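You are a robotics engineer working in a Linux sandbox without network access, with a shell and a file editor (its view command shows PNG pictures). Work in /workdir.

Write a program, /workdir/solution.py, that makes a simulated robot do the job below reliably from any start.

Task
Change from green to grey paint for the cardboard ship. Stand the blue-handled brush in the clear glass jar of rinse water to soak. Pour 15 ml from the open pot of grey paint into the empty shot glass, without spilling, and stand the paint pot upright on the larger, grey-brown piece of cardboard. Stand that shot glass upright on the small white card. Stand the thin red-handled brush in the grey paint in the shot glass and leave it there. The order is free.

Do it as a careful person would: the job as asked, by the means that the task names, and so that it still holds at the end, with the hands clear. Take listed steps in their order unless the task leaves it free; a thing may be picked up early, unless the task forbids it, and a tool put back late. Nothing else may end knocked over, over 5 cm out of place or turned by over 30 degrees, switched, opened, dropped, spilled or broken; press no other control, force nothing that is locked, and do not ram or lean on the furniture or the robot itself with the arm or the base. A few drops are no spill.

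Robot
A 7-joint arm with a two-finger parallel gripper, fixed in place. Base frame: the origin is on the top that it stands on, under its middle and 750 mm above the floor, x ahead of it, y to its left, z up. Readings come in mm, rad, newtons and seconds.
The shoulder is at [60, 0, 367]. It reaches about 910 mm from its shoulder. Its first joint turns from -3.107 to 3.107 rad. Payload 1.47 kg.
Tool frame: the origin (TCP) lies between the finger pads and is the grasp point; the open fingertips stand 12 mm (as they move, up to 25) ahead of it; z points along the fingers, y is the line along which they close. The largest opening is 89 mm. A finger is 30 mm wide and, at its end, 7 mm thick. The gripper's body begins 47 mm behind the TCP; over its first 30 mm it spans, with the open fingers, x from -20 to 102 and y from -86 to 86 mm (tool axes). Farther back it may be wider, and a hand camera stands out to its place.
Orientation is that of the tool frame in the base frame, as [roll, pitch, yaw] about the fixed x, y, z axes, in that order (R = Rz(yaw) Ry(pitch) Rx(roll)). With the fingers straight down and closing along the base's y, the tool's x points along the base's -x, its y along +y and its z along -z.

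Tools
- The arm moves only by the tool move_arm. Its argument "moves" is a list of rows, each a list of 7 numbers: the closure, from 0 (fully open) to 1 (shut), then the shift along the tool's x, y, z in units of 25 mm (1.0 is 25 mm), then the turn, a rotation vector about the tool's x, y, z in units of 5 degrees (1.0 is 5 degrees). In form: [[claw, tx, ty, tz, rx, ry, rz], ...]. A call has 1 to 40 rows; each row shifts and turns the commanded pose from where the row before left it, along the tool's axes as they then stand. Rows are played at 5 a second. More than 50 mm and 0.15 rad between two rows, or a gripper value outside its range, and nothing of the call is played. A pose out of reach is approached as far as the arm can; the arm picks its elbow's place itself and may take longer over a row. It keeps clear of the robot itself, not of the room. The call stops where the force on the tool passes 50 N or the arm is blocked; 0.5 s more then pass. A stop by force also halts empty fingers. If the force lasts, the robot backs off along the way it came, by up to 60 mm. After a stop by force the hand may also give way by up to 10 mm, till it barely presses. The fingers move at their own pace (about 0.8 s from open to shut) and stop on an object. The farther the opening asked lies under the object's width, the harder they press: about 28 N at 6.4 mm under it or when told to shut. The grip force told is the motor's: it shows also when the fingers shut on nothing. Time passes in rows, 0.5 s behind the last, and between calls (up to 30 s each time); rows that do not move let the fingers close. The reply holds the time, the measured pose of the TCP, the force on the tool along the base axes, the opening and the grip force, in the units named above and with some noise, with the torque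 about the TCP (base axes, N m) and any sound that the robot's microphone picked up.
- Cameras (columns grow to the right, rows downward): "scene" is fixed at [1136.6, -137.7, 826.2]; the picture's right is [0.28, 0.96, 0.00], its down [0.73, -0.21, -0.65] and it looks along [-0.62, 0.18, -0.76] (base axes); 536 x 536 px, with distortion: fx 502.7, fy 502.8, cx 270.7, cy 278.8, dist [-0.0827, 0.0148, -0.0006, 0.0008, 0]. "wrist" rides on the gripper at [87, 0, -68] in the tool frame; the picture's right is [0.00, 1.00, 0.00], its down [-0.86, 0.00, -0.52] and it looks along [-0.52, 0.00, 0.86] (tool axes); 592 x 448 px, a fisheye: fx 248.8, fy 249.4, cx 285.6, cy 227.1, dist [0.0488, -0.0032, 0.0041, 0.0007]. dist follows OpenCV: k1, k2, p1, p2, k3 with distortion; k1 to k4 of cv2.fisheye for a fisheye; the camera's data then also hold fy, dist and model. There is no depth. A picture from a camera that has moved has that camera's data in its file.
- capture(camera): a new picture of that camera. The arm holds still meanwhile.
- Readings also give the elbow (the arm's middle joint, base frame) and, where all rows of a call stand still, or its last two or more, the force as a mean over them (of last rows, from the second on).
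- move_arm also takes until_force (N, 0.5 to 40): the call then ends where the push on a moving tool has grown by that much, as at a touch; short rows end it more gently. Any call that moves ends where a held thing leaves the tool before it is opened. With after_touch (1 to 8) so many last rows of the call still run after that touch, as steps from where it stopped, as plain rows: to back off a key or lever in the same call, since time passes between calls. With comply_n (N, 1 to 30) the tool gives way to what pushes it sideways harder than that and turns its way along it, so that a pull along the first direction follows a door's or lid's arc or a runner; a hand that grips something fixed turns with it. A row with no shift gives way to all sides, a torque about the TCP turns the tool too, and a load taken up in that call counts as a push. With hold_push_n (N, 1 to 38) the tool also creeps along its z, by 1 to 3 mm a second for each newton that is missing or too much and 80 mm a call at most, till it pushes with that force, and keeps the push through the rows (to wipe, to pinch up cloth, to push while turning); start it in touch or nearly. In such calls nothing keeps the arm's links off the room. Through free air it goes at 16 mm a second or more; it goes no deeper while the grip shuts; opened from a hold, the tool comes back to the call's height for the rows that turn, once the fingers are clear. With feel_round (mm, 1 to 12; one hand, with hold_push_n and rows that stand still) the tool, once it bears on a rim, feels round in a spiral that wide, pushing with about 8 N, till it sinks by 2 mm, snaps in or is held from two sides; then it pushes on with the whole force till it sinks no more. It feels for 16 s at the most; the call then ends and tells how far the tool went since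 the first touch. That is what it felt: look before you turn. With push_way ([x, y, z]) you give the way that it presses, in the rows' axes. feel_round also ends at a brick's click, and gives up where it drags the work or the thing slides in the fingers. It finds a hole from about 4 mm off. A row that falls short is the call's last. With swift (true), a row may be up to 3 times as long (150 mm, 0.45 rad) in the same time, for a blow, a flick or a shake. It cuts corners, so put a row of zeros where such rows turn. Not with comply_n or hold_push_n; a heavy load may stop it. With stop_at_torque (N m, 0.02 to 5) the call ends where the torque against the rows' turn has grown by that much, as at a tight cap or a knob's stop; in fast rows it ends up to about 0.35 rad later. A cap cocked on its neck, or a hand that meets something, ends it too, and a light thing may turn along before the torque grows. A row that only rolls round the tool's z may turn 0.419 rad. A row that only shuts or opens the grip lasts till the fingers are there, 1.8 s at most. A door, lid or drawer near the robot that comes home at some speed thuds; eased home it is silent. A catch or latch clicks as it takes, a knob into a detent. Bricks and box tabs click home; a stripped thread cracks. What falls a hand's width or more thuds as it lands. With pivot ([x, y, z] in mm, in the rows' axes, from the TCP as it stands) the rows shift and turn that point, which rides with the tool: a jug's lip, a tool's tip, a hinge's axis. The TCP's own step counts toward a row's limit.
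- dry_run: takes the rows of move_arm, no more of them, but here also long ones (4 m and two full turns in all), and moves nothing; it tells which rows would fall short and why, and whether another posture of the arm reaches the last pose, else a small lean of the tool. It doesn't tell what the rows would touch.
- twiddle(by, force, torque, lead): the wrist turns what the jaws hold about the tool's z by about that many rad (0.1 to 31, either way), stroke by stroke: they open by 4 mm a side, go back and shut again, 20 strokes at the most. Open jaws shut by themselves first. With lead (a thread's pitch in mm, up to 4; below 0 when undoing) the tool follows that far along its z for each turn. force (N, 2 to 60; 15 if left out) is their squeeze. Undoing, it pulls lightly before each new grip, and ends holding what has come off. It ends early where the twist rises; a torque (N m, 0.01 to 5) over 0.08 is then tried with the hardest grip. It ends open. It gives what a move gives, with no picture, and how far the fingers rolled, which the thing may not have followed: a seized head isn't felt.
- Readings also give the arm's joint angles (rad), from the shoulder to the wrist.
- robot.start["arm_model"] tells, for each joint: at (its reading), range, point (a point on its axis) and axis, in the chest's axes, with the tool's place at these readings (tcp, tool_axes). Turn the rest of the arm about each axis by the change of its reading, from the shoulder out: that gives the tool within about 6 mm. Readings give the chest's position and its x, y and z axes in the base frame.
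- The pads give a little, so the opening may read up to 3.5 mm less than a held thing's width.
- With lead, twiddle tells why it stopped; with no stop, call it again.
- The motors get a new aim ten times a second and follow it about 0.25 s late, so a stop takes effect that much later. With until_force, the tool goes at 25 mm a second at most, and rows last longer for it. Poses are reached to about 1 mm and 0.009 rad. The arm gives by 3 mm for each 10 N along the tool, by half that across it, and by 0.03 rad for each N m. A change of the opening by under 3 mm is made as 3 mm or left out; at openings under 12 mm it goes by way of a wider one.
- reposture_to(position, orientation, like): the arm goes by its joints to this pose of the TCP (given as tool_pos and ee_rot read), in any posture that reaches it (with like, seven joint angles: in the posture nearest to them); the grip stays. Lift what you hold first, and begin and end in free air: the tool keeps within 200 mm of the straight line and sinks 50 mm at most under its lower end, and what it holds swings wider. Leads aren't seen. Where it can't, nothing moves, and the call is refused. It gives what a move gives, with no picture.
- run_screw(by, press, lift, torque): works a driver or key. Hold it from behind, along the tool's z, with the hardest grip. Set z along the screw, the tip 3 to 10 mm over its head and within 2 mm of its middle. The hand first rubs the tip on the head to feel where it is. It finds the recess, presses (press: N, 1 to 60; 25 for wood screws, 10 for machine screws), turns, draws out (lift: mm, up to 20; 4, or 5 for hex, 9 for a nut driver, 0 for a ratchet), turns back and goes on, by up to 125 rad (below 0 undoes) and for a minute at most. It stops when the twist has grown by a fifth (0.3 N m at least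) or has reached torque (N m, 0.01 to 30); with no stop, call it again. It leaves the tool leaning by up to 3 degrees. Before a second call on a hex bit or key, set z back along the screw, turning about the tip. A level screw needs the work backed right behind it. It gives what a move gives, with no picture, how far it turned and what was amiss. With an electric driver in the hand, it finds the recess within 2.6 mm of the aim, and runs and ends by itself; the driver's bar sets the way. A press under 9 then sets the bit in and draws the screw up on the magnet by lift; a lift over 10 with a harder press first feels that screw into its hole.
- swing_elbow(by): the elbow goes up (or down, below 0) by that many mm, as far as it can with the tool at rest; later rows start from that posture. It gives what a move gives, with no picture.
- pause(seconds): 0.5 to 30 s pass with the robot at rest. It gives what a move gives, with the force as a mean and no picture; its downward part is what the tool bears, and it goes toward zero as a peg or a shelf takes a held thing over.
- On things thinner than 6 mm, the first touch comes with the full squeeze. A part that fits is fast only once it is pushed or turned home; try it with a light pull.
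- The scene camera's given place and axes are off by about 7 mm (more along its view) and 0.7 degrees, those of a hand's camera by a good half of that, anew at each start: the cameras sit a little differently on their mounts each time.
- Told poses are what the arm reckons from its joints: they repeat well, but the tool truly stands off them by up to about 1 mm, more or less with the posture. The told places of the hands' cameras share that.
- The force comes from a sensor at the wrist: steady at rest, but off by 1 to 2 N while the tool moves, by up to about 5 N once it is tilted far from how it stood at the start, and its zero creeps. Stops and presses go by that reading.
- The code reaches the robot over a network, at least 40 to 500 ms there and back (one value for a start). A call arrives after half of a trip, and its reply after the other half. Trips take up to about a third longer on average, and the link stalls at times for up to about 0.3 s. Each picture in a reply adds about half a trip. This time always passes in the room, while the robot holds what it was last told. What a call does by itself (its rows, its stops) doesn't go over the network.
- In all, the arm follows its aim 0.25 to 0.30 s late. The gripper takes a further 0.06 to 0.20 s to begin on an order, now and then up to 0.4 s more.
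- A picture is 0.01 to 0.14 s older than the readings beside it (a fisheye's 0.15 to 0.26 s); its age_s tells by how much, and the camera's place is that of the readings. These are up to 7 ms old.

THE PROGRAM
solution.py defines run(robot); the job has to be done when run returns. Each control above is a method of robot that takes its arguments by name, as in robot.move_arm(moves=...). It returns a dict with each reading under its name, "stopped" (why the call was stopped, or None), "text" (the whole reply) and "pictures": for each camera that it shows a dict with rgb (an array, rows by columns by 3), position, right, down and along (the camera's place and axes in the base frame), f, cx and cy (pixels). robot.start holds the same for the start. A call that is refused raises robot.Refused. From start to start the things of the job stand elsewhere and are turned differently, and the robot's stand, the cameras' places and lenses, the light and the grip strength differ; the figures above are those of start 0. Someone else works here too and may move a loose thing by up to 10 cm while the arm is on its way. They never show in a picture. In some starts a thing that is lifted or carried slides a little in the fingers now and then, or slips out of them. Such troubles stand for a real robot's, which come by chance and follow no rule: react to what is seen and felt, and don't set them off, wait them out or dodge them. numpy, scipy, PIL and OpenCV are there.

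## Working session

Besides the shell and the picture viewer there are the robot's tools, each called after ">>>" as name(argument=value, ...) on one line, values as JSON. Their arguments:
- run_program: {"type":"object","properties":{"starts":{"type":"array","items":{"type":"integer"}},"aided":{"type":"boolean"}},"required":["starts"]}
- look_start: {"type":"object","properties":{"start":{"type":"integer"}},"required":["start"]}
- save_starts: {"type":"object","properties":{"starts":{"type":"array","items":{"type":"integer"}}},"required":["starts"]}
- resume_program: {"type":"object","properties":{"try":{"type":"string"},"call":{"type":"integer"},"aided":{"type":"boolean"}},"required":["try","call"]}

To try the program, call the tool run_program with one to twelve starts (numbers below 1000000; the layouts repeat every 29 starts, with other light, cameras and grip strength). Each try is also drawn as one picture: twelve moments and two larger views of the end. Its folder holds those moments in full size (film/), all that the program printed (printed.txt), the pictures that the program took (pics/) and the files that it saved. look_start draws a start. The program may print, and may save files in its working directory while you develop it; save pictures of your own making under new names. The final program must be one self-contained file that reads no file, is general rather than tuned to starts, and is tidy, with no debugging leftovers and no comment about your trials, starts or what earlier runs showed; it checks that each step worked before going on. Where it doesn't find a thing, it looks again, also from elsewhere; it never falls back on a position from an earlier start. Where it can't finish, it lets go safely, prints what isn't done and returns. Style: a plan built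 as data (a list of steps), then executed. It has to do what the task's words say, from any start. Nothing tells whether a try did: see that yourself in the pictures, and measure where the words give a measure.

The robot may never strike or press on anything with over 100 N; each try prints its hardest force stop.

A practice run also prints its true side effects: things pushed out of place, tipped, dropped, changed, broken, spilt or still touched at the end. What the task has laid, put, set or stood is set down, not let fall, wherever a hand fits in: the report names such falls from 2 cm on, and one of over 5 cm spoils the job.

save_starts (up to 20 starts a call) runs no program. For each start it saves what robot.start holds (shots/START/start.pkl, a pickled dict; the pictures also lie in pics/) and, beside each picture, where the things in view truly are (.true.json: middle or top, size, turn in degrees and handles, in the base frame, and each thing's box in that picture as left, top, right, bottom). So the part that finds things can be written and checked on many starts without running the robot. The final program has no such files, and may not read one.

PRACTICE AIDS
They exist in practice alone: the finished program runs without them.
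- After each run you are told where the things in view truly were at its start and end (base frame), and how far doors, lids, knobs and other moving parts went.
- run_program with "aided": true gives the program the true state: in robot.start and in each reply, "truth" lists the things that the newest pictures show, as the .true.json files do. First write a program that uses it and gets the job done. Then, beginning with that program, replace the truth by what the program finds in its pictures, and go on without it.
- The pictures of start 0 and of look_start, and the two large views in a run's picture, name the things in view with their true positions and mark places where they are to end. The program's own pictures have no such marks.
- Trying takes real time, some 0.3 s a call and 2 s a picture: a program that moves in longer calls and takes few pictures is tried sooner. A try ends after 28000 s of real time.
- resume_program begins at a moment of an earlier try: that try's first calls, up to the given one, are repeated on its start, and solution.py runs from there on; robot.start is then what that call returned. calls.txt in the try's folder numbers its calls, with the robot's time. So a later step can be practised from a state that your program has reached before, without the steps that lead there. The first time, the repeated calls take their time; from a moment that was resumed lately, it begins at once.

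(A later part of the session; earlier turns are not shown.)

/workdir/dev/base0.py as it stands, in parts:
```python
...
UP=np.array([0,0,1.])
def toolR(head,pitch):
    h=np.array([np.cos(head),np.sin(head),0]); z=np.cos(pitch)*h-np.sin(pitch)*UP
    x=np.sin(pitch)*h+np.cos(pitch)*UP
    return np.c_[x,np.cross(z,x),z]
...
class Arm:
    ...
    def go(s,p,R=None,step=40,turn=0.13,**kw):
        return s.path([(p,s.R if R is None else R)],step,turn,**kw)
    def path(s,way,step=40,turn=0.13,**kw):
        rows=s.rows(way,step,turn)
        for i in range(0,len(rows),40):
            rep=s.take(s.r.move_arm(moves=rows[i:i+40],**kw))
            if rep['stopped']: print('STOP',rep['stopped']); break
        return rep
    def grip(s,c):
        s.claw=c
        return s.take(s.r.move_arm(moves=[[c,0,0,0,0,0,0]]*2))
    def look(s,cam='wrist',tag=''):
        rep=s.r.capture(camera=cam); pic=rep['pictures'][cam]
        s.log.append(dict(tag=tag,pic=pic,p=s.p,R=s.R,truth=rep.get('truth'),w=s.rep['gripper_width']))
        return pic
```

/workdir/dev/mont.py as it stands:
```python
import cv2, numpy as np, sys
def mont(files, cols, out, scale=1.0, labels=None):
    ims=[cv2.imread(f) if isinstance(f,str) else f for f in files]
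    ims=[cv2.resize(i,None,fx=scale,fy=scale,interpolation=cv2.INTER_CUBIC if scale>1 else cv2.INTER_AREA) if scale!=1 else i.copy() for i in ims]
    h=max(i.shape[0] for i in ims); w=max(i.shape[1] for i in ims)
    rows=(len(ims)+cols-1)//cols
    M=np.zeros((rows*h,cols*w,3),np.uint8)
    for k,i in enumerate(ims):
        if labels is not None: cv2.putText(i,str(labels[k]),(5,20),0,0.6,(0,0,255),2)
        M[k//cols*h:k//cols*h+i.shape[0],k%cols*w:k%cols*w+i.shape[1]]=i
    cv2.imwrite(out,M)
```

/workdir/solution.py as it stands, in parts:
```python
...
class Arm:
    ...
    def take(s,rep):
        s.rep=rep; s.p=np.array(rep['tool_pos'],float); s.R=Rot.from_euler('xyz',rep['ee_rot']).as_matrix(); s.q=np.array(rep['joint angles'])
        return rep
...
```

View /workdir/view/a.png

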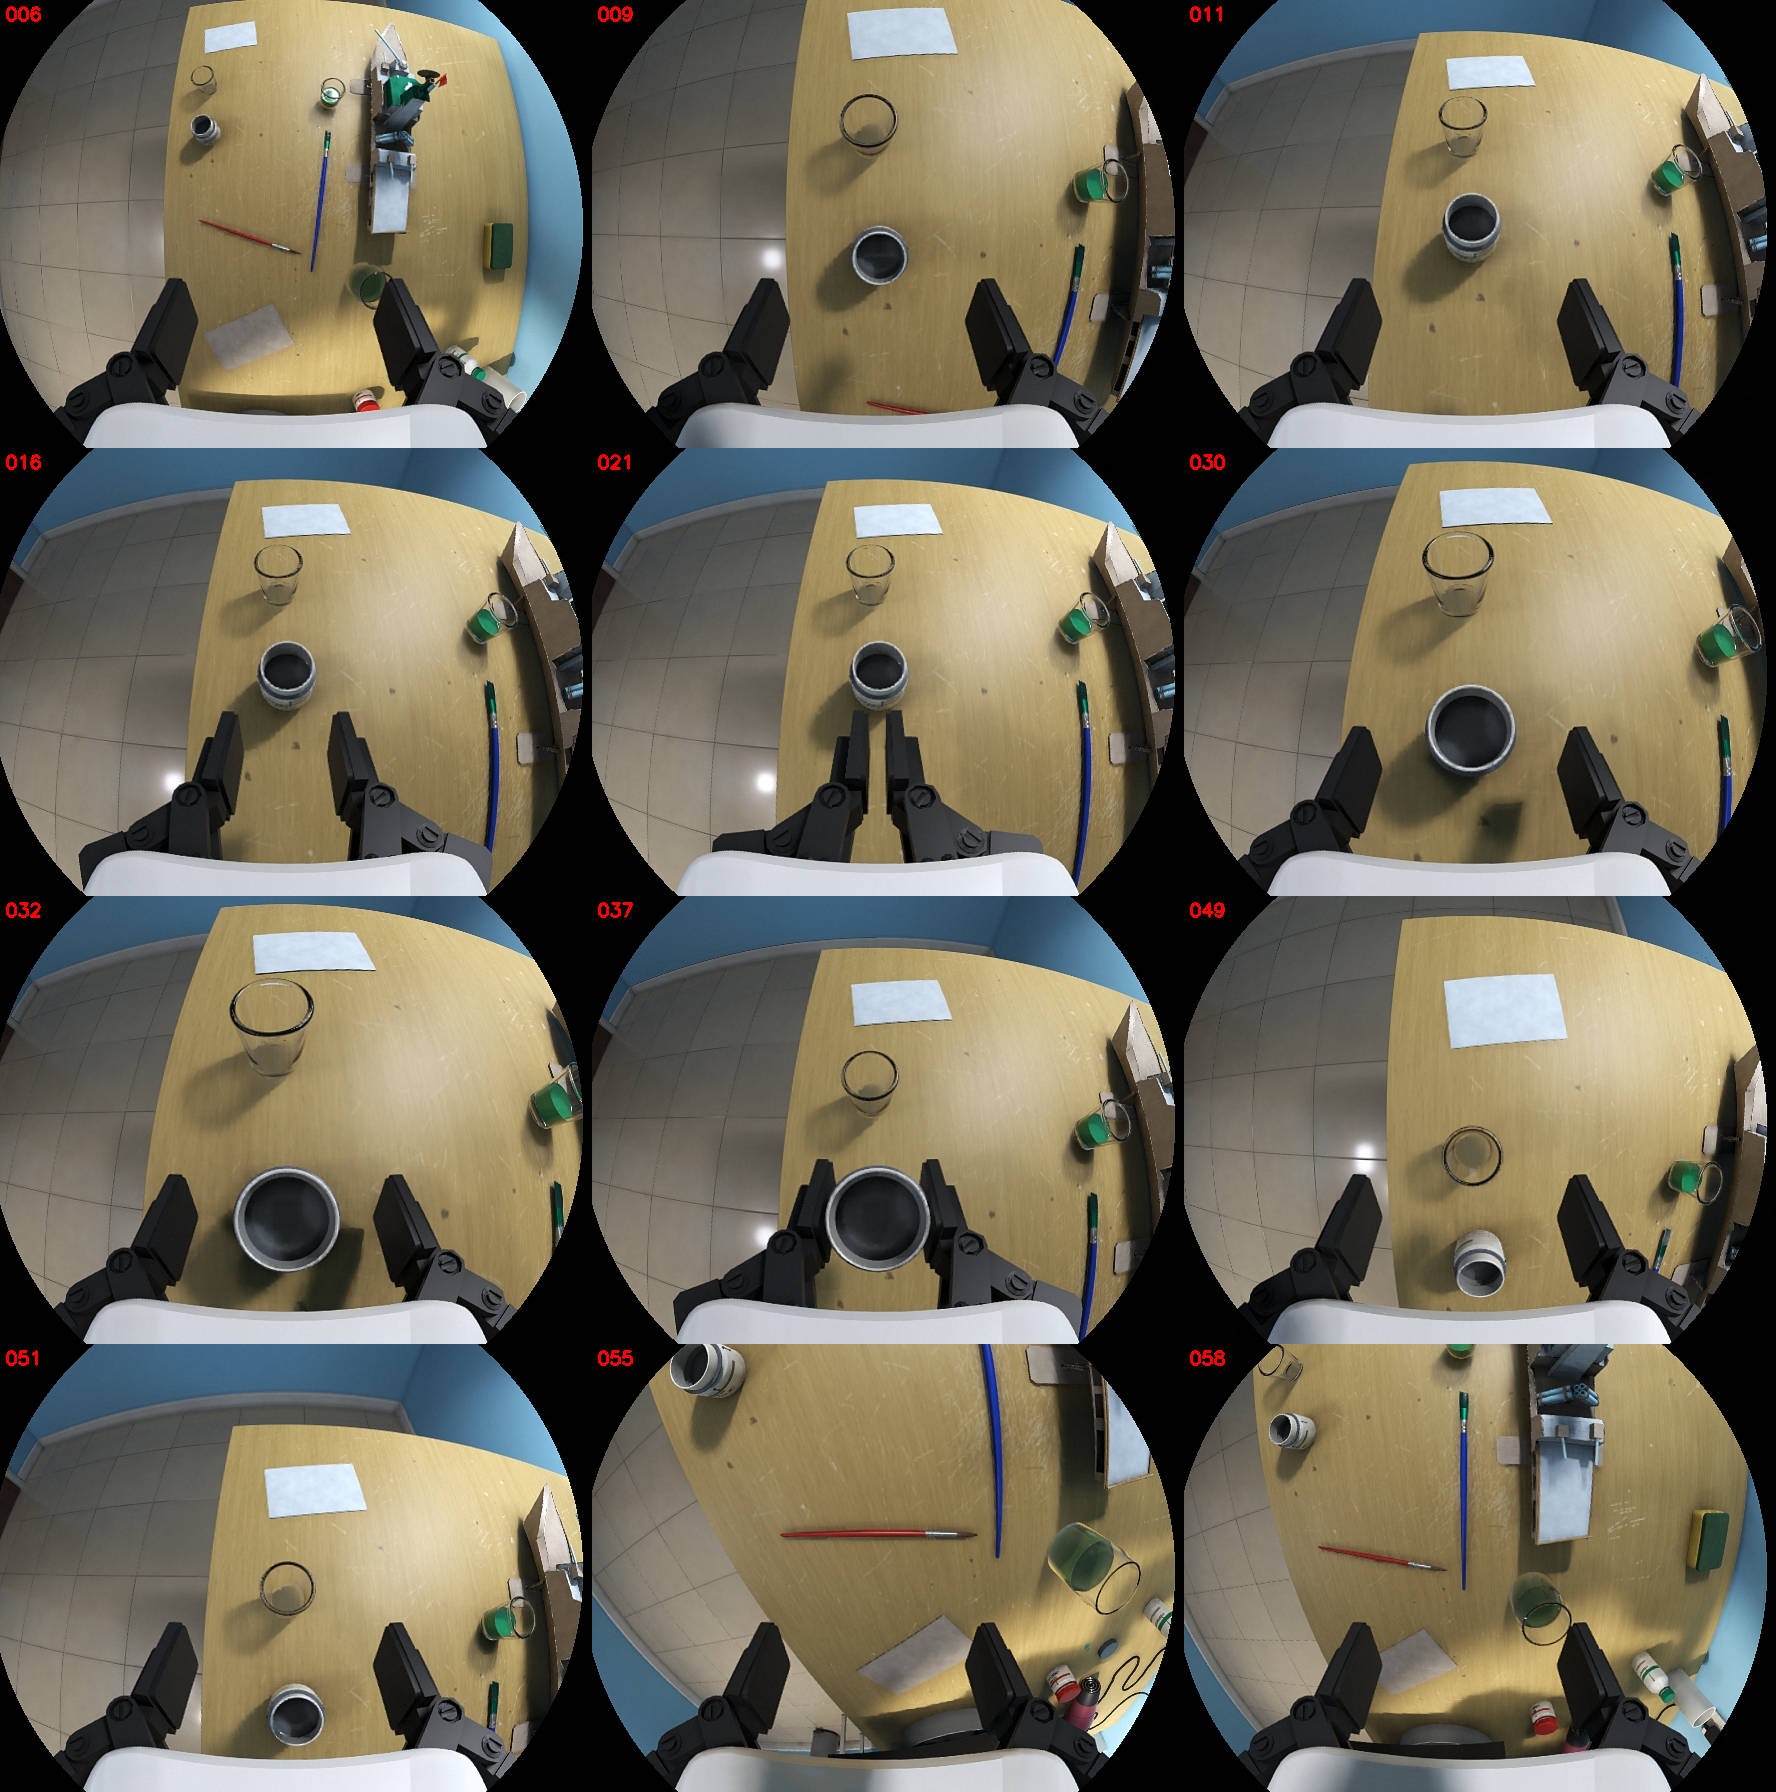

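```bash
cd /workdir; cat > dev/cam.py <<'E'
import numpy as np, cv2, json
class Cam:
    def __init__(s,pic):
        s.rgb=pic['rgb']; s.o=np.array(pic['position'],float)
        M=np.array([pic['right'],pic['down'],pic['along']],float); u,_,v=np.linalg.svd(M); s.M=u@v
        s.f=np.array([pic['f'],pic.get('fy',pic['f'])]); s.c=np.array([pic['cx'],pic['cy']]); s.k=np.array(pic['dist'],float); s.fish=pic['model']=='fisheye'
    def proj(s,P):
        Q=(np.asarray(P,float)-s.o)@s.M.T
        if s.fish:
            r=np.hypot(Q[...,0],Q[...,1])+1e-9; t=np.arctan2(r,Q[...,2]); t2=t*t; k=s.k
            xy=Q[...,:2]*(t*(1+t2*(k[0]+t2*(k[1]+t2*(k[2]+t2*k[3]))))/r)[...,None]
        else:
            x=Q[...,0]/Q[...,2]; y=Q[...,1]/Q[...,2]; r2=x*x+y*y; k1,k2,p1,p2,k3=s.k; g=1+r2*(k1+r2*(k2+r2*k3))
            xy=np.stack([x*g+2*p1*x*y+p2*(r2+2*x*x),y*g+p1*(r2+2*y*y)+2*p2*x*y],-1)
        return xy*s.f+s.c
    def ray(s,uv):
        xy=(np.asarray(uv,float)-s.c)/s.f
        if s.fish:
            rd=np.hypot(xy[...,0],xy[...,1])+1e-9; t=rd.copy(); k=s.k
            for _ in range(12):
                t2=t*t; t=rd/(1+t2*(k[0]+t2*(k[1]+t2*(k[2]+t2*k[3]))))
            d=np.concatenate([xy*(np.sin(t)/rd)[...,None],np.cos(t)[...,None]],-1)
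        else:
            u=cv2.undistortPoints(xy.reshape(-1,1,2),np.eye(3),s.k).reshape(xy.shape); d=np.concatenate([u,np.ones(u.shape[:-1]+(1,))],-1); d/=np.linalg.norm(d,axis=-1,keepdims=True)
        return d@s.M
    def hit(s,uv,z):
        d=s.ray(uv); return s.o+d*((z-s.o[2])/d[...,2])[...,None]
    def warp(s,P):
        uv=s.proj(P).astype(np.float32); return cv2.remap(s.rgb,uv[...,0],uv[...,1],cv2.INTER_CUBIC)
    def plane(s,c,e1,e2,half,res):
        g=np.arange(-half,half+res/2,res); return s.warp(np.array(c)+g[None,:,None]*np.array(e1)+g[:,None,None]*np.array(e2))
def load(f):
    p=json.load(open(f+'.json')); p['rgb']=cv2.imread(f+'.png')[...,::-1].copy(); return Cam(p)
E
python3 - <<'E'
import sys; sys.path.insert(0,'dev')
from cam import *; from mont import *
P='runs/003_start0/pics/'
ims=[]
def grid(im,half,res):
    im=im[...,::-1].copy()
    for t in range(-half,half+1,5):
        k=int((t+half)/res); L=12 if t%10==0 else 6
        cv2.line(im,(k,im.shape[0]),(k,im.shape[0]-L),(0,0,255),1); cv2.line(im,(0,k),(L,k),(0,0,255),1)
    return im
c=load(P+'032_wrist'); im=c.plane([658,93,50],[0,-1,0],[-1,0,0],35,0.14); ims.append(grid(np.uint8(255*(im/255)**0.5),35,.14))
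for n,ctr in (('032',[757,101,25]),('058',[658,93,25]),('055',[658,93,25]),('032',[724,-129,25]),('055',[394,-187,43])):
    c=load(P+n+'_wrist'); d=np.array(ctr)-c.o; d[2]=0; d/=np.linalg.norm(d); h=35 if ctr[2]<30 else 70
    ims.append(grid(c.plane(ctr,np.cross(d,[0,0,1]),[0,0,-1],h,h/250),h,h/250))
mont(ims,3,'view/a.png')
E
```

```text
(no output)
```

View /workdir/view/a.png

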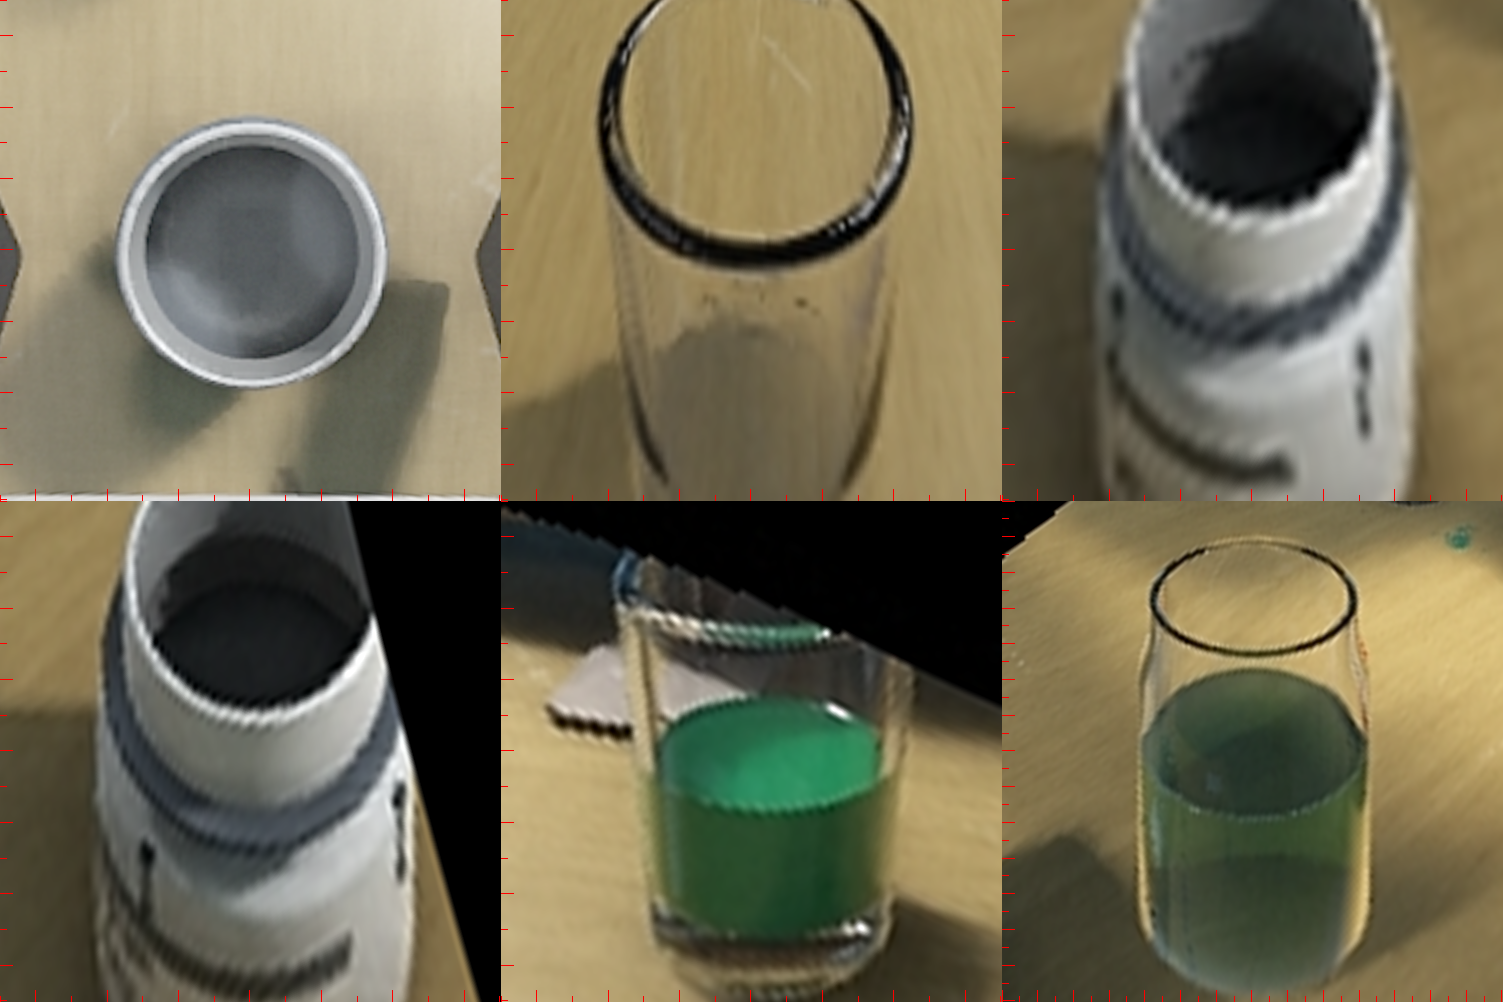

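```bash
cd /workdir; cat dev/base0.py > solution.py; cat >> solution.py <<'E'
def run(robot):
    a=Arm(robot); T={t['name']:t for t in robot.start['truth']}
    d=np.radians
    pot=np.array(T['grey paint pot']['centre']); gl=np.array(T['empty shot glass']['centre'])
    a.go([450,0,350],toolR(d(100),d(90))); a.go([450,0,350],toolR(0,d(90)))
    R=toolR(0,d(45)); g=np.array([pot[0],pot[1],30])
    a.go(g-R[:,2]*70,R); a.look(tag='pre'); a.go(g,step=10); a.look(tag='at')
    def F(t=4): return robot.pause(seconds=t)['mean force']
    print('empty',F(),F())
    a.grip(1); a.go(g+[0,0,70],step=10); print('full',F(),F()); a.look(tag='held')
    head=np.arctan2(gl[1],gl[0]-60); h=np.array([np.cos(head),np.sin(head),0])
    def pose(th):
        R=toolR(head,d(45+th)); t=d(th); tt=max(t,d(30))
        lift=(13.5+4.5*np.cos(tt))/np.tan(tt)+4.5*np.sin(tt)+6
        lip=np.array([gl[0],gl[1],50+lift])-8*h
        if th<30: lip=lip+UP*(30-th)*0.8
        ax=np.cos(t)*UP+np.sin(t)*h; fw=np.cos(t)*h-np.sin(t)*UP
        return lip-17.5*fw-20*ax,R
    a.go(*pose(0),step=15); a.look(tag='th0'); print('th0',F(),F(),a.q)
    a.path([pose(t) for t in range(3,31,3)])
    for th in range(33,85,3):
        a.path([pose(th-2),pose(th-1),pose(th)]); f=F(4); a.look(tag=f'th{th}'); print(th,f,a.rep['clock'],np.round(a.p-pose(th)[0],1))
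    a.look('scene')
    a.path([pose(t) for t in range(81,-1,-3)]); print('th0',F(),F(),a.q); a.look(tag='after')
    a.go(g+[0,0,70],R,step=15);  print('after',F(),F())
    a.go(g,step=8); a.grip(0); print('empty',F(),F()); a.go(g-R[:,2]*70,R)
    for back,z,pit in ((30,100,50),(70,70,40),(100,50,30)):
        a.go(np.array([gl[0],gl[1],z])-back*h,toolR(head,d(pit))); a.look(tag='glass')
    pickle.dump(a.log,open('log.pkl','wb'))
E
```

```text
(no output)
```

>>> run_program(starts=[16], aided=true)

```text
start 16: the program ran to its end; ended at 179 s after 93 calls; force stops 0; side effects: none; picture: runs/004_start16/film.png
truly, at the start (base frame, mm): flat paint brush middle [637.0, -110.0, 4.0], turned -7.0 degrees; rinse jar middle [368.0, -327.0, 43.0], turned -2.0 degrees; grey paint pot middle [680.0, -6.0, 25.0], turned -142.0 degrees; empty shot glass middle [612.0, 91.0, 25.0], turned 77.0 degrees; cardboard test panel middle [380.0, 50.0, 1.0], turned 166.0 degrees; white name card middle [879.0, 74.0, 1.0], turned 60.0 degrees; round paint brush middle [513.0, 31.0, 3.0], turned -105.0 degrees; red paint pot cap middle [235.0, -210.0, 48.0], turned 180.0 degrees; green paint bottle cap middle [315.0, -410.0, 100.0], turned 180.0 degrees; red paint pot middle [235.0, -210.0, 25.0], turned 180.0 degrees; red flag middle [762.0, -234.0, 188.0], turned 174.0 degrees; green paint bottle middle [315.0, -410.0, 52.0], turned 180.0 degrees; grey paint pot cap middle [250.0, -320.0, 6.0], turned -180.0 degrees
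truly, at the end (base frame, mm): flat paint brush middle [637.0, -110.0, 4.0], turned -7.0 degrees; rinse jar middle [368.0, -327.0, 43.0], turned -2.0 degrees; grey paint pot middle [680.0, -6.0, 25.0], turned -142.0 degrees; empty shot glass middle [612.0, 91.0, 25.0], turned 77.0 degrees; cardboard test panel middle [380.0, 50.0, 1.0], turned 166.0 degrees; white name card middle [879.0, 74.0, 1.0], turned 60.0 degrees; round paint brush middle [513.0, 31.0, 3.0], turned -105.0 degrees; red paint pot cap middle [235.0, -210.0, 48.0], turned 180.0 degrees; red flag middle [762.0, -234.0, 188.0], turned 174.0 degrees; red paint pot middle [235.0, -210.0, 25.0], turned 180.0 degrees
empty [0.03, -0.17, 0.0] [-0.01, -0.11, 0.02]
full [-0.04, 0.03, 0.16] [-0.06, -0.02, 0.16]
th0 [-0.1, 0.02, 0.07] [-0.08, 0.05, 0.06] [-2.484 -2.018  0.508  2.11   1.489  2.695  3.061]
33 [-0.08, 0.03, 0.09] 40.6 [-134.3 -113.5  267. ]
36 [-0.1, -0.04, 0.08] 46.2 [-133.9 -113.5  268.5]
39 [-0.08, -0.01, 0.1] 51.8 [-133.7 -113.4  269.5]
42 [-0.08, 0.0, 0.12] 57.4 [-133.5 -113.4  270.2]
45 [-0.06, 0.0, 0.12] 63.0 [-133.3 -113.4  270.7]
48 [-0.04, 0.04, 0.11] 68.7 [-133.3 -113.4  271. ]
51 [-0.03, 0.08, 0.14] 74.4 [-133.3 -113.4  271.1]
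54 [-0.04, 0.1, 0.08] 80.0 [-133.4 -113.4  271. ]
57 [-0.06, 0.1, 0.06] 85.6 [-133.6 -113.4  270.9]
60 [-0.06, 0.1, 0.04] 91.3 [-133.8 -113.5  270.7]
63 [-0.08, 0.1, 0.07] 96.9 [-134.1 -113.5  270.4]
66 [-0.08, 0.12, 0.07] 102.5 [-134.5 -113.6  270. ]
69 [-0.09, 0.14, 0.07] 108.1 [-134.9 -113.6  269.6]
72 [-0.06, 0.12, 0.06] 113.7 [-135.4 -113.7  269.2]
75 [-0.07, 0.15, 0.05] 119.4 [-136.  -113.8  268.8]
78 [-0.06, 0.13, 0.08] 125.0 [-136.6 -113.9  268.4]
81 [-0.11, 0.1, 0.06] 130.6 [-137.3 -114.   267.9]
84 [-0.17, 0.12, 0.0] 136.2 [-138.1 -114.2  267.5]
th0 [0.01, -0.09, 0.1] [0.01, -0.17, 0.07] [-2.452 -1.932  0.597  2.063  1.44   2.697  3.037]
after [-0.19, -0.12, 0.06] [-0.2, -0.15, 0.08]
empty [-0.25, -0.18, 0.12] [-0.23, -0.23, 0.11]
```

```bash
cd /workdir; head -12 runs/004_start16/calls.txt; python3 - <<'E'
import pickle,numpy as np
np.set_printoptions(precision=2,suppress=True)
L=pickle.load(open('runs/004_start16/log.pkl','rb'))
for l in L[:5]+L[-3:]: print(l['tag'],l['p'],l['R'][:,2],l['R'][:,0])
d=pickle.load(open('shots/16/start.pkl','rb')); print(d['text'])
E
```

```text
1 3.6 s move_arm
2 5.2 s move_arm
3 6.0 s move_arm
4 6.1 s capture
5 7.0 s move_arm
6 7.1 s capture
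7 11.8 s pause
8 16.4 s pause
9 18.5 s move_arm
10 19.3 s move_arm
11 23.9 s pause
12 28.5 s pause
pre [443.5 -27.5 347.3] [-0. -0. -1.] [-0.4   0.92 -0.  ]
at [444.2 -27.2 345.8] [-0. -0. -1.] [-0.4   0.92 -0.  ]
held [444.5 -27.9 344.8] [-0. -0. -1.] [-0.4   0.92 -0.  ]
th0 [444.6 -28.  344.9] [-0.01  0.01 -1.  ] [-0.4   0.92  0.01]
th33 [444.6 -28.  344.8] [-0.01  0.01 -1.  ] [-0.4   0.92  0.01]
glass [444.9 -25.4 343.7] [-0.04  0.1  -0.99] [-0.38  0.92  0.11]
glass [444.9 -25.4 343.7] [-0.04  0.1  -0.99] [-0.38  0.92  0.11]
glass [444.9 -25.4 343.7] [-0.04  0.1  -0.99] [-0.38  0.92  0.11]
clock: 0.0
tool_pos: [420.4, -154.4, 333.1]
ee_rot: [-3.142, 0.0, 3.141]
force: [0.0, 0.0, 0.0]
torque: [0.0, 0.0, 0.0]
gripper_width: 88.9
finger_force: 0.1
joint angles: [-0.824, -0.283, 0.386, 2.293, 0.117, 1.114, 2.637]
elbow: [51.1, 38.9, 662.0]
chest position: [-0.1, -0.1, 366.9]
chest axes: [[1.0, 0.0, 0.0], [0.0, 1.0, 0.0], [0.0, 0.0, 1.0]]
```

View /workdir/runs/004_start16/film.png

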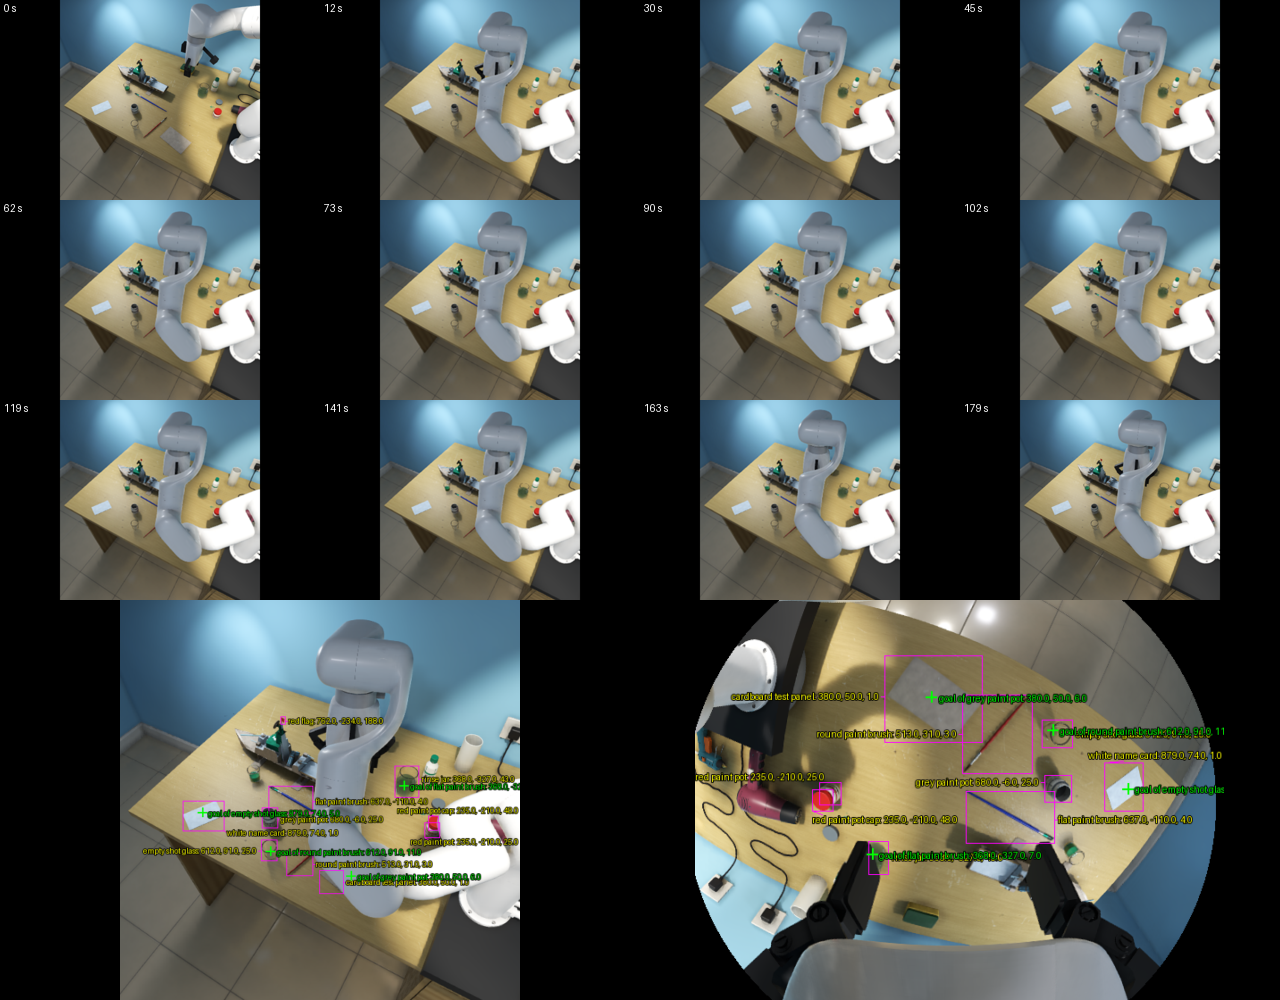

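```bash
cd /workdir; python3 - <<'E'
s=open('solution.py').read()
s=s.replace("a.go([450,0,350],toolR(d(100),d(90))); a.go([450,0,350],toolR(0,d(90)))","print(a.take(robot.reposture_to(position=[450,0,330],orientation=[float(v) for v in Rot.from_matrix(toolR(0,d(90))).as_euler('xyz')],like=[0,-0.2,0,2.2,0,1.15,0]))['text'])")
open('solution.py','w').write(s)
E
```

```text
(no output)
```

>>> run_program(starts=[16], aided=true)

```text
start 16: the program ran to its end; ended at 200 s after 90 calls; force stops 0; side effects: none; picture: runs/005_start16/film.png
truly, at the start (base frame, mm): flat paint brush middle [637.0, -110.0, 4.0], turned -7.0 degrees; rinse jar middle [368.0, -327.0, 43.0], turned -2.0 degrees; grey paint pot middle [680.0, -6.0, 25.0], turned -142.0 degrees; empty shot glass middle [612.0, 91.0, 25.0], turned 77.0 degrees; cardboard test panel middle [380.0, 50.0, 1.0], turned 166.0 degrees; white name card middle [879.0, 74.0, 1.0], turned 60.0 degrees; round paint brush middle [513.0, 31.0, 3.0], turned -105.0 degrees; red paint pot cap middle [235.0, -210.0, 48.0], turned 180.0 degrees; green paint bottle cap middle [315.0, -410.0, 100.0], turned 180.0 degrees; red paint pot middle [235.0, -210.0, 25.0], turned 180.0 degrees; red flag middle [762.0, -234.0, 188.0], turned 174.0 degrees; green paint bottle middle [315.0, -410.0, 52.0], turned 180.0 degrees; grey paint pot cap middle [250.0, -320.0, 6.0], turned -180.0 degrees
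truly, at the end (base frame, mm): flat paint brush middle [637.0, -110.0, 4.0], turned -7.0 degrees; rinse jar middle [368.0, -327.0, 43.0], turned -2.0 degrees; grey paint pot middle [679.0, -7.0, 25.0], turned -138.0 degrees; empty shot glass middle [612.0, 91.0, 25.0], turned 77.0 degrees; cardboard test panel middle [380.0, 50.0, 1.0], turned 166.0 degrees; white name card middle [879.0, 74.0, 1.0], turned 60.0 degrees; round paint brush middle [513.0, 31.0, 3.0], turned -105.0 degrees; shot glass of paint middle [824.0, -129.0, 25.0], turned 180.0 degrees; red paint pot cap middle [235.0, -210.0, 48.0], turned 180.0 degrees; red paint pot middle [235.0, -210.0, 25.0], turned 180.0 degrees; cardboard ship middle [784.0, -235.0, 93.0], turned 174.0 degrees; red flag middle [762.0, -234.0, 188.0], turned 174.0 degrees
truly, parts that move: gun turret turns from 0 (shut) to 70 (open) degrees: 45 at the start, 45 to 45 on the way, 45 at the end
clock: 3.9
tool_pos: [449.6, 0.4, 330.0]
ee_rot: [3.138, 0.0, -0.002]
force: [0.0, -0.1, 0.2]
torque: [0.01, 0.0, 0.0]
gripper_width: 88.9
finger_force: 0.1
joint angles: [-0.012, -0.267, 0.014, 2.311, 0.0, 1.098, 0.002]
elbow: [33.1, 1.1, 663.0]
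chest position: [-0.1, -0.1, 366.9]
chest axes: [[1.0, 0.0, 0.0], [0.0, 1.0, 0.0], [0.0, 0.0, 1.0]]
empty [0.44, -0.29, 0.19] [0.41, -0.24, 0.22]
full [-0.01, -0.13, -0.41] [-0.03, -0.18, -0.42]
th0 [0.1, -0.32, -0.33] [0.09, -0.31, -0.33] [ 0.072  0.712  0.108  2.438  0.063 -0.796 -0.103]
33 [0.06, -0.35, -0.47] 47.0 [-0.4 -0.8  0.1]
36 [0.01, -0.21, -0.47] 53.0 [-0.3  0.1 -0.1]
39 [0.07, -0.21, -0.46] 59.1 [0.9 0.3 0.2]
42 [0.21, -0.13, -0.19] 65.2 [-0.4 -1.  -0.4]
45 [0.0, -0.15, -0.36] 71.1 [-0.1  0.3  0.3]
48 [0.06, -0.15, -0.35] 77.2 [ 0.2  0.7 -0.3]
51 [-0.11, 0.01, -0.35] 83.2 [ 0.3 -0.2 -0. ]
54 [-0.11, -0.03, -0.39] 89.2 [-0.5  0.4  0.5]
57 [-0.09, -0.22, -0.17] 95.2 [-0.2 -0.7 -0.2]
60 [0.08, 0.16, -0.27] 101.4 [ 0.   0.  -0.2]
63 [-0.01, 0.06, -0.25] 107.4 [ 0.1 -0.1 -0.1]
66 [0.11, -0.08, -0.21] 113.5 [-0.2  0.3  0.5]
69 [-0.24, 0.21, -0.27] 119.6 [ 0.2  0.1 -0.4]
72 [-0.13, 0.12, -0.12] 125.6 [ 0.2  0.2 -0.3]
75 [-0.05, -0.09, -0.23] 131.6 [-0.4 -0.1  0.2]
78 [-0.07, -0.01, -0.02] 137.6 [ 0.3 -0.2 -0.3]
81 [-0.36, 0.01, -0.27] 143.7 [0.4 0.7 1.7]
84 [-0.01, -0.13, -0.02] 149.8 [-0.4  0.  -0.9]
th0 [0.25, -0.4, -0.19] [0.23, -0.42, -0.17] [ 0.045  0.71   0.136  2.442  0.073 -0.794 -0.124]
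after [0.14, -0.65, -0.13] [0.14, -0.61, -0.18]
empty [0.21, -0.36, 0.22] [0.25, -0.38, 0.2]
```

```bash
cd /workdir; python3 - <<'E'
import sys,pickle; sys.path.insert(0,'dev')
from cam import *; from mont import *
L=pickle.load(open('runs/005_start16/log.pkl','rb'))
print([l['tag'] for l in L])
S=[l for l in L if l['tag'] in ('th0','th33','th39','th45','th48','th51','th54','th57','th60','th63','th66','th69','th72','th78','th84','after','glass')]
mont([l['pic']['rgb'][100:448,140:440,::-1] for l in S][:18],6,'view/a.png',1,[l['tag'] for l in S])
E
```

```text
['pre', 'at', 'held', 'th0', 'th33', 'th36', 'th39', 'th42', 'th45', 'th48', 'th51', 'th54', 'th57', 'th60', 'th63', 'th66', 'th69', 'th72', 'th75', 'th78', 'th81', 'th84', '', 'after', 'glass', 'glass', 'glass']
```

View /workdir/view/a.png

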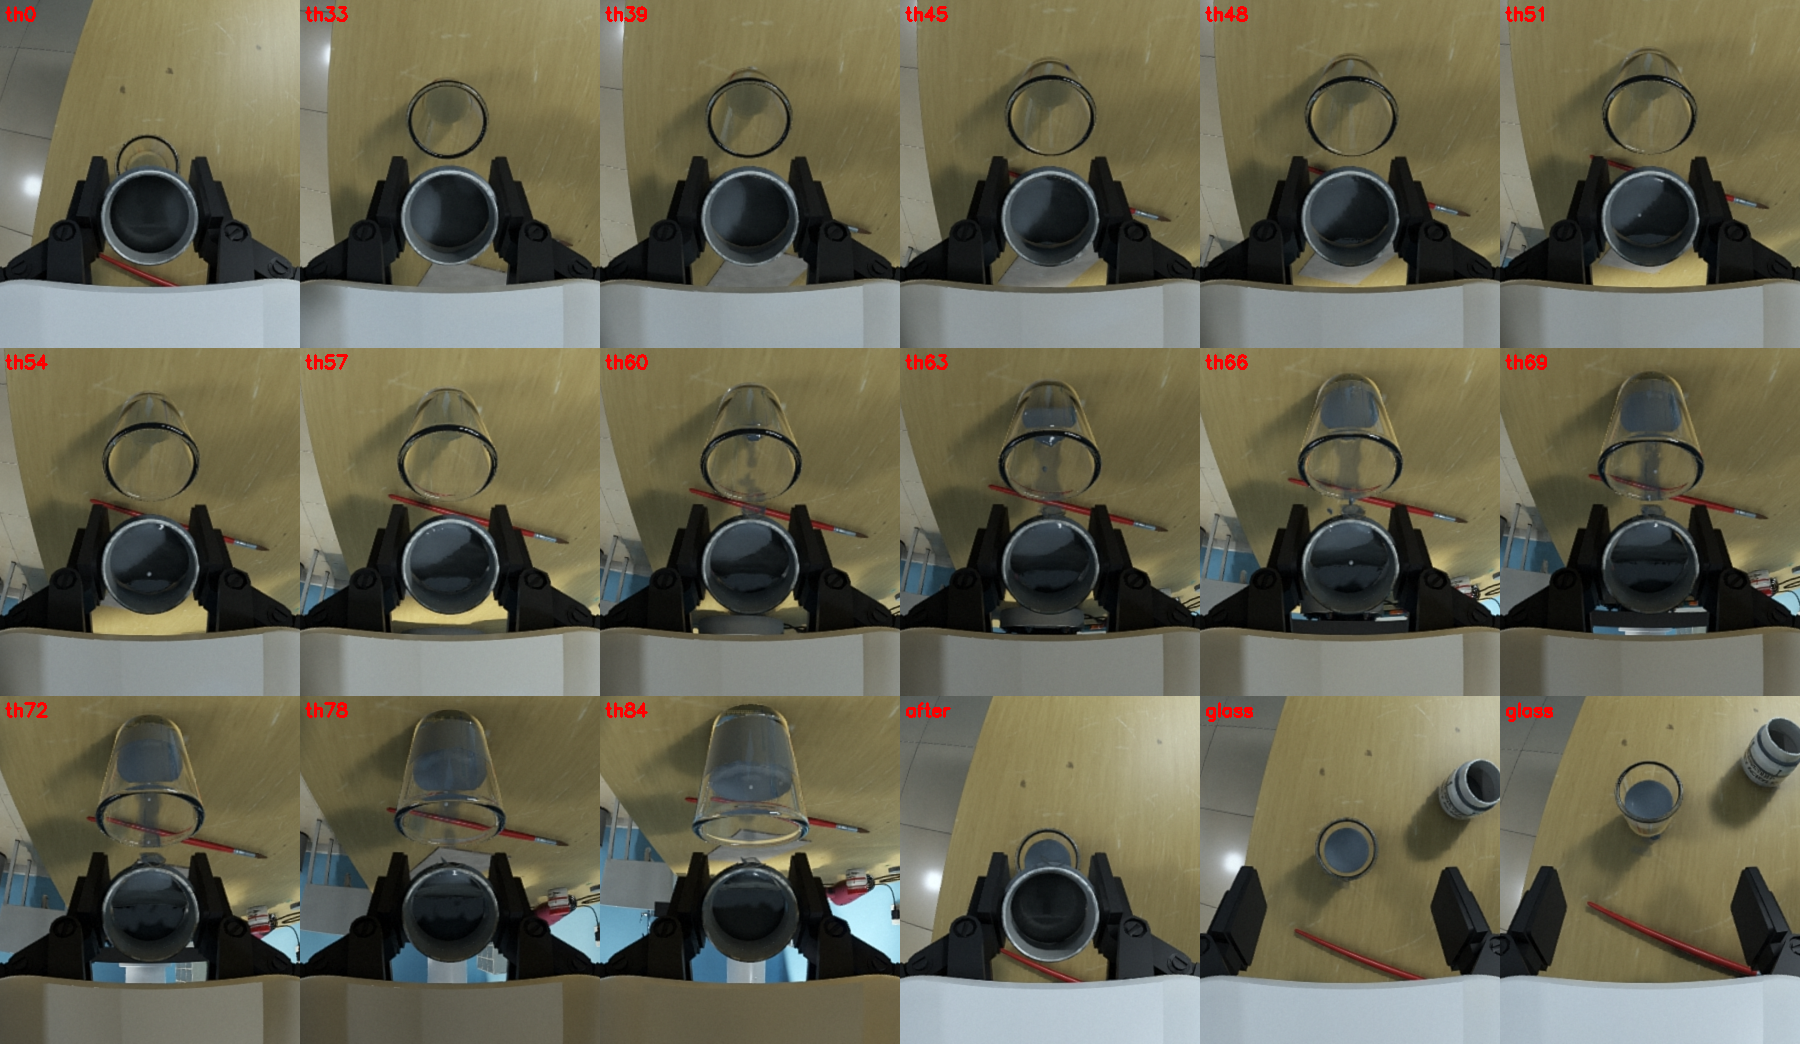

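```bash
cd /workdir; cat >> dev/mont.py <<'E'
def grid(im,half,res):
    im=im[...,::-1].copy()
    for t in range(-half,half+1,5):
        k=int((t+half)/res); L=12 if t%10==0 else 6
        cv2.line(im,(k,im.shape[0]),(k,im.shape[0]-L),(0,0,255),1); cv2.line(im,(0,k),(L,k),(0,0,255),1)
    return im
E
python3 - <<'E'
import sys,pickle; sys.path.insert(0,'dev')
from cam import *; from mont import *
L=pickle.load(open('runs/005_start16/log.pkl','rb'))
S=[l for l in L if l['tag'] in ('th57','th63','th69','th75','th81','th84')]+L[-2:]
ims=[];ctr=[612,91,30]
for l in S:
    c=Cam(l['pic']); d=np.array(ctr)-c.o; d[2]=0; print(l['tag'],np.linalg.norm(d),c.o[2]); d/=np.linalg.norm(d); h=35
    ims.append(grid(np.uint8(np.clip(c.plane(ctr,np.cross(d,[0,0,1]),[0,0,-1],h,h/220)*1.5,0,255)),h,h/220))
mont(ims,4,'view/a.png',1,[l['tag'] for l in S])
E
```

```text
th57 64.04014366005123 121.8
th63 69.38385979462373 112.4
th69 73.884775156997 102.1
th75 76.97298227300278 91.1
th81 79.4704976705192 81.5
th84 79.87640452599253 74.0
glass 65.35579545839829 179.4
glass 114.82007664167449 158.8
```

View /workdir/view/a.png

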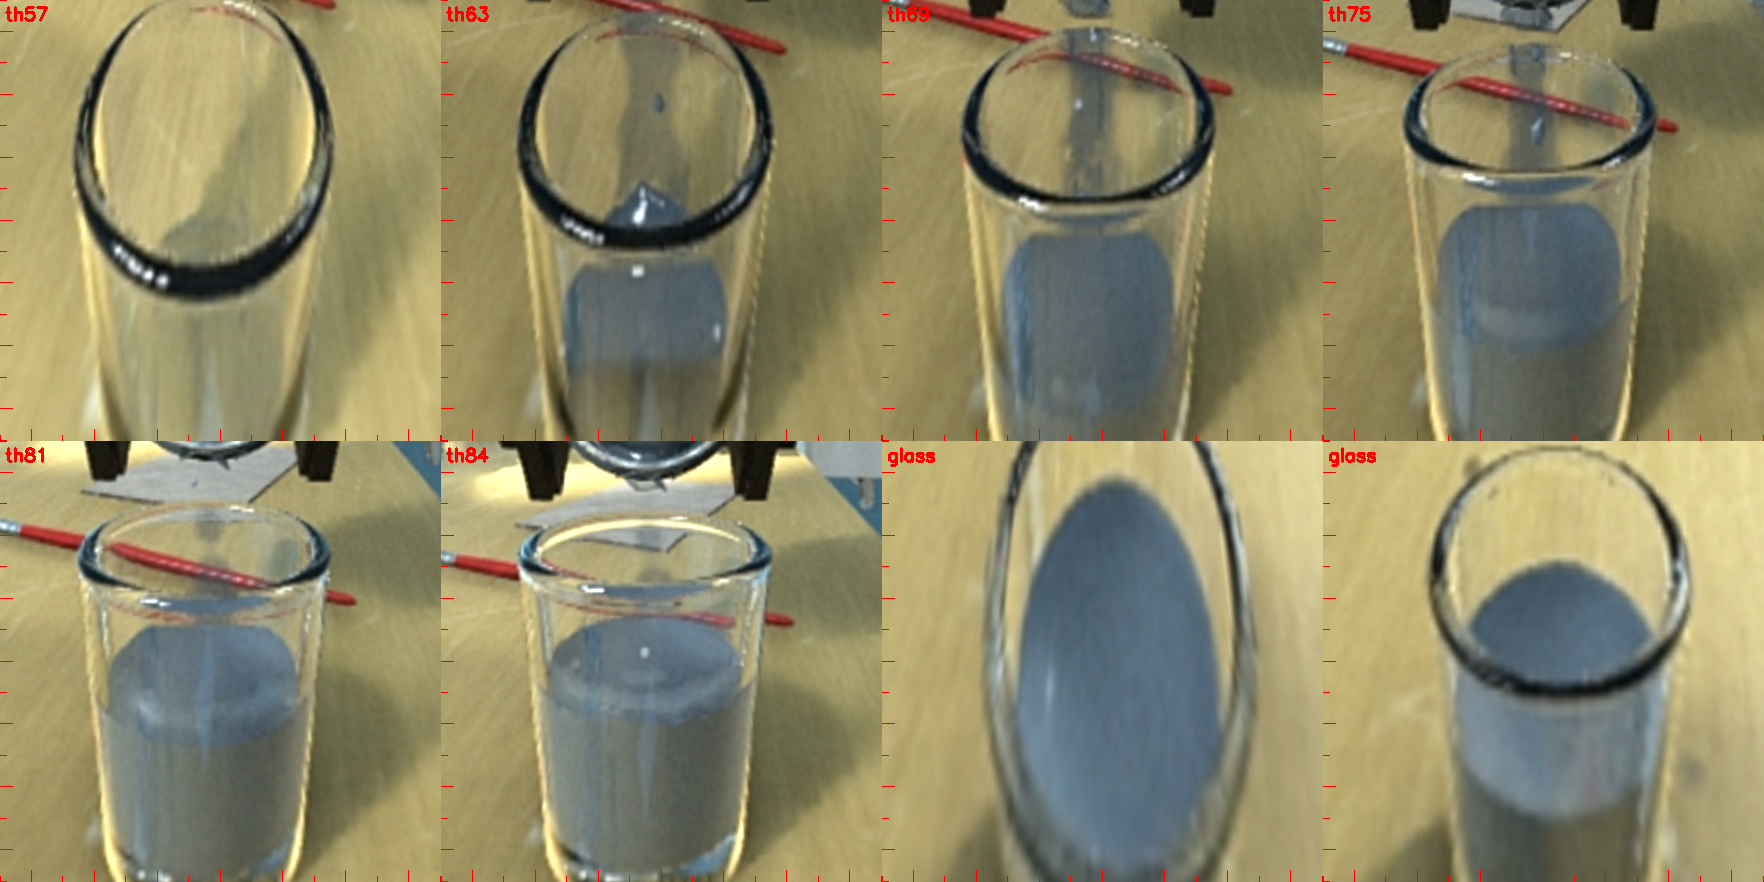

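```bash
cd /workdir; python3 - <<'E'
import sys,pickle; sys.path.insert(0,'dev')
from cam import *; from mont import *
L=pickle.load(open('runs/005_start16/log.pkl','rb'))
S=[l for l in L if l['tag'] in ('th57','th60','th66','th72','th78')]
g=lambda im:np.uint8(255*(im/255)**0.6)
ims=[g(l['pic']['rgb'][160:300,225:355,::-1]) for l in S]+[g(L[-2]['pic']['rgb'][110:250,340:470,::-1])]
mont(ims,3,'view/a.png',3.4)
E
```

```text
(no output)
```

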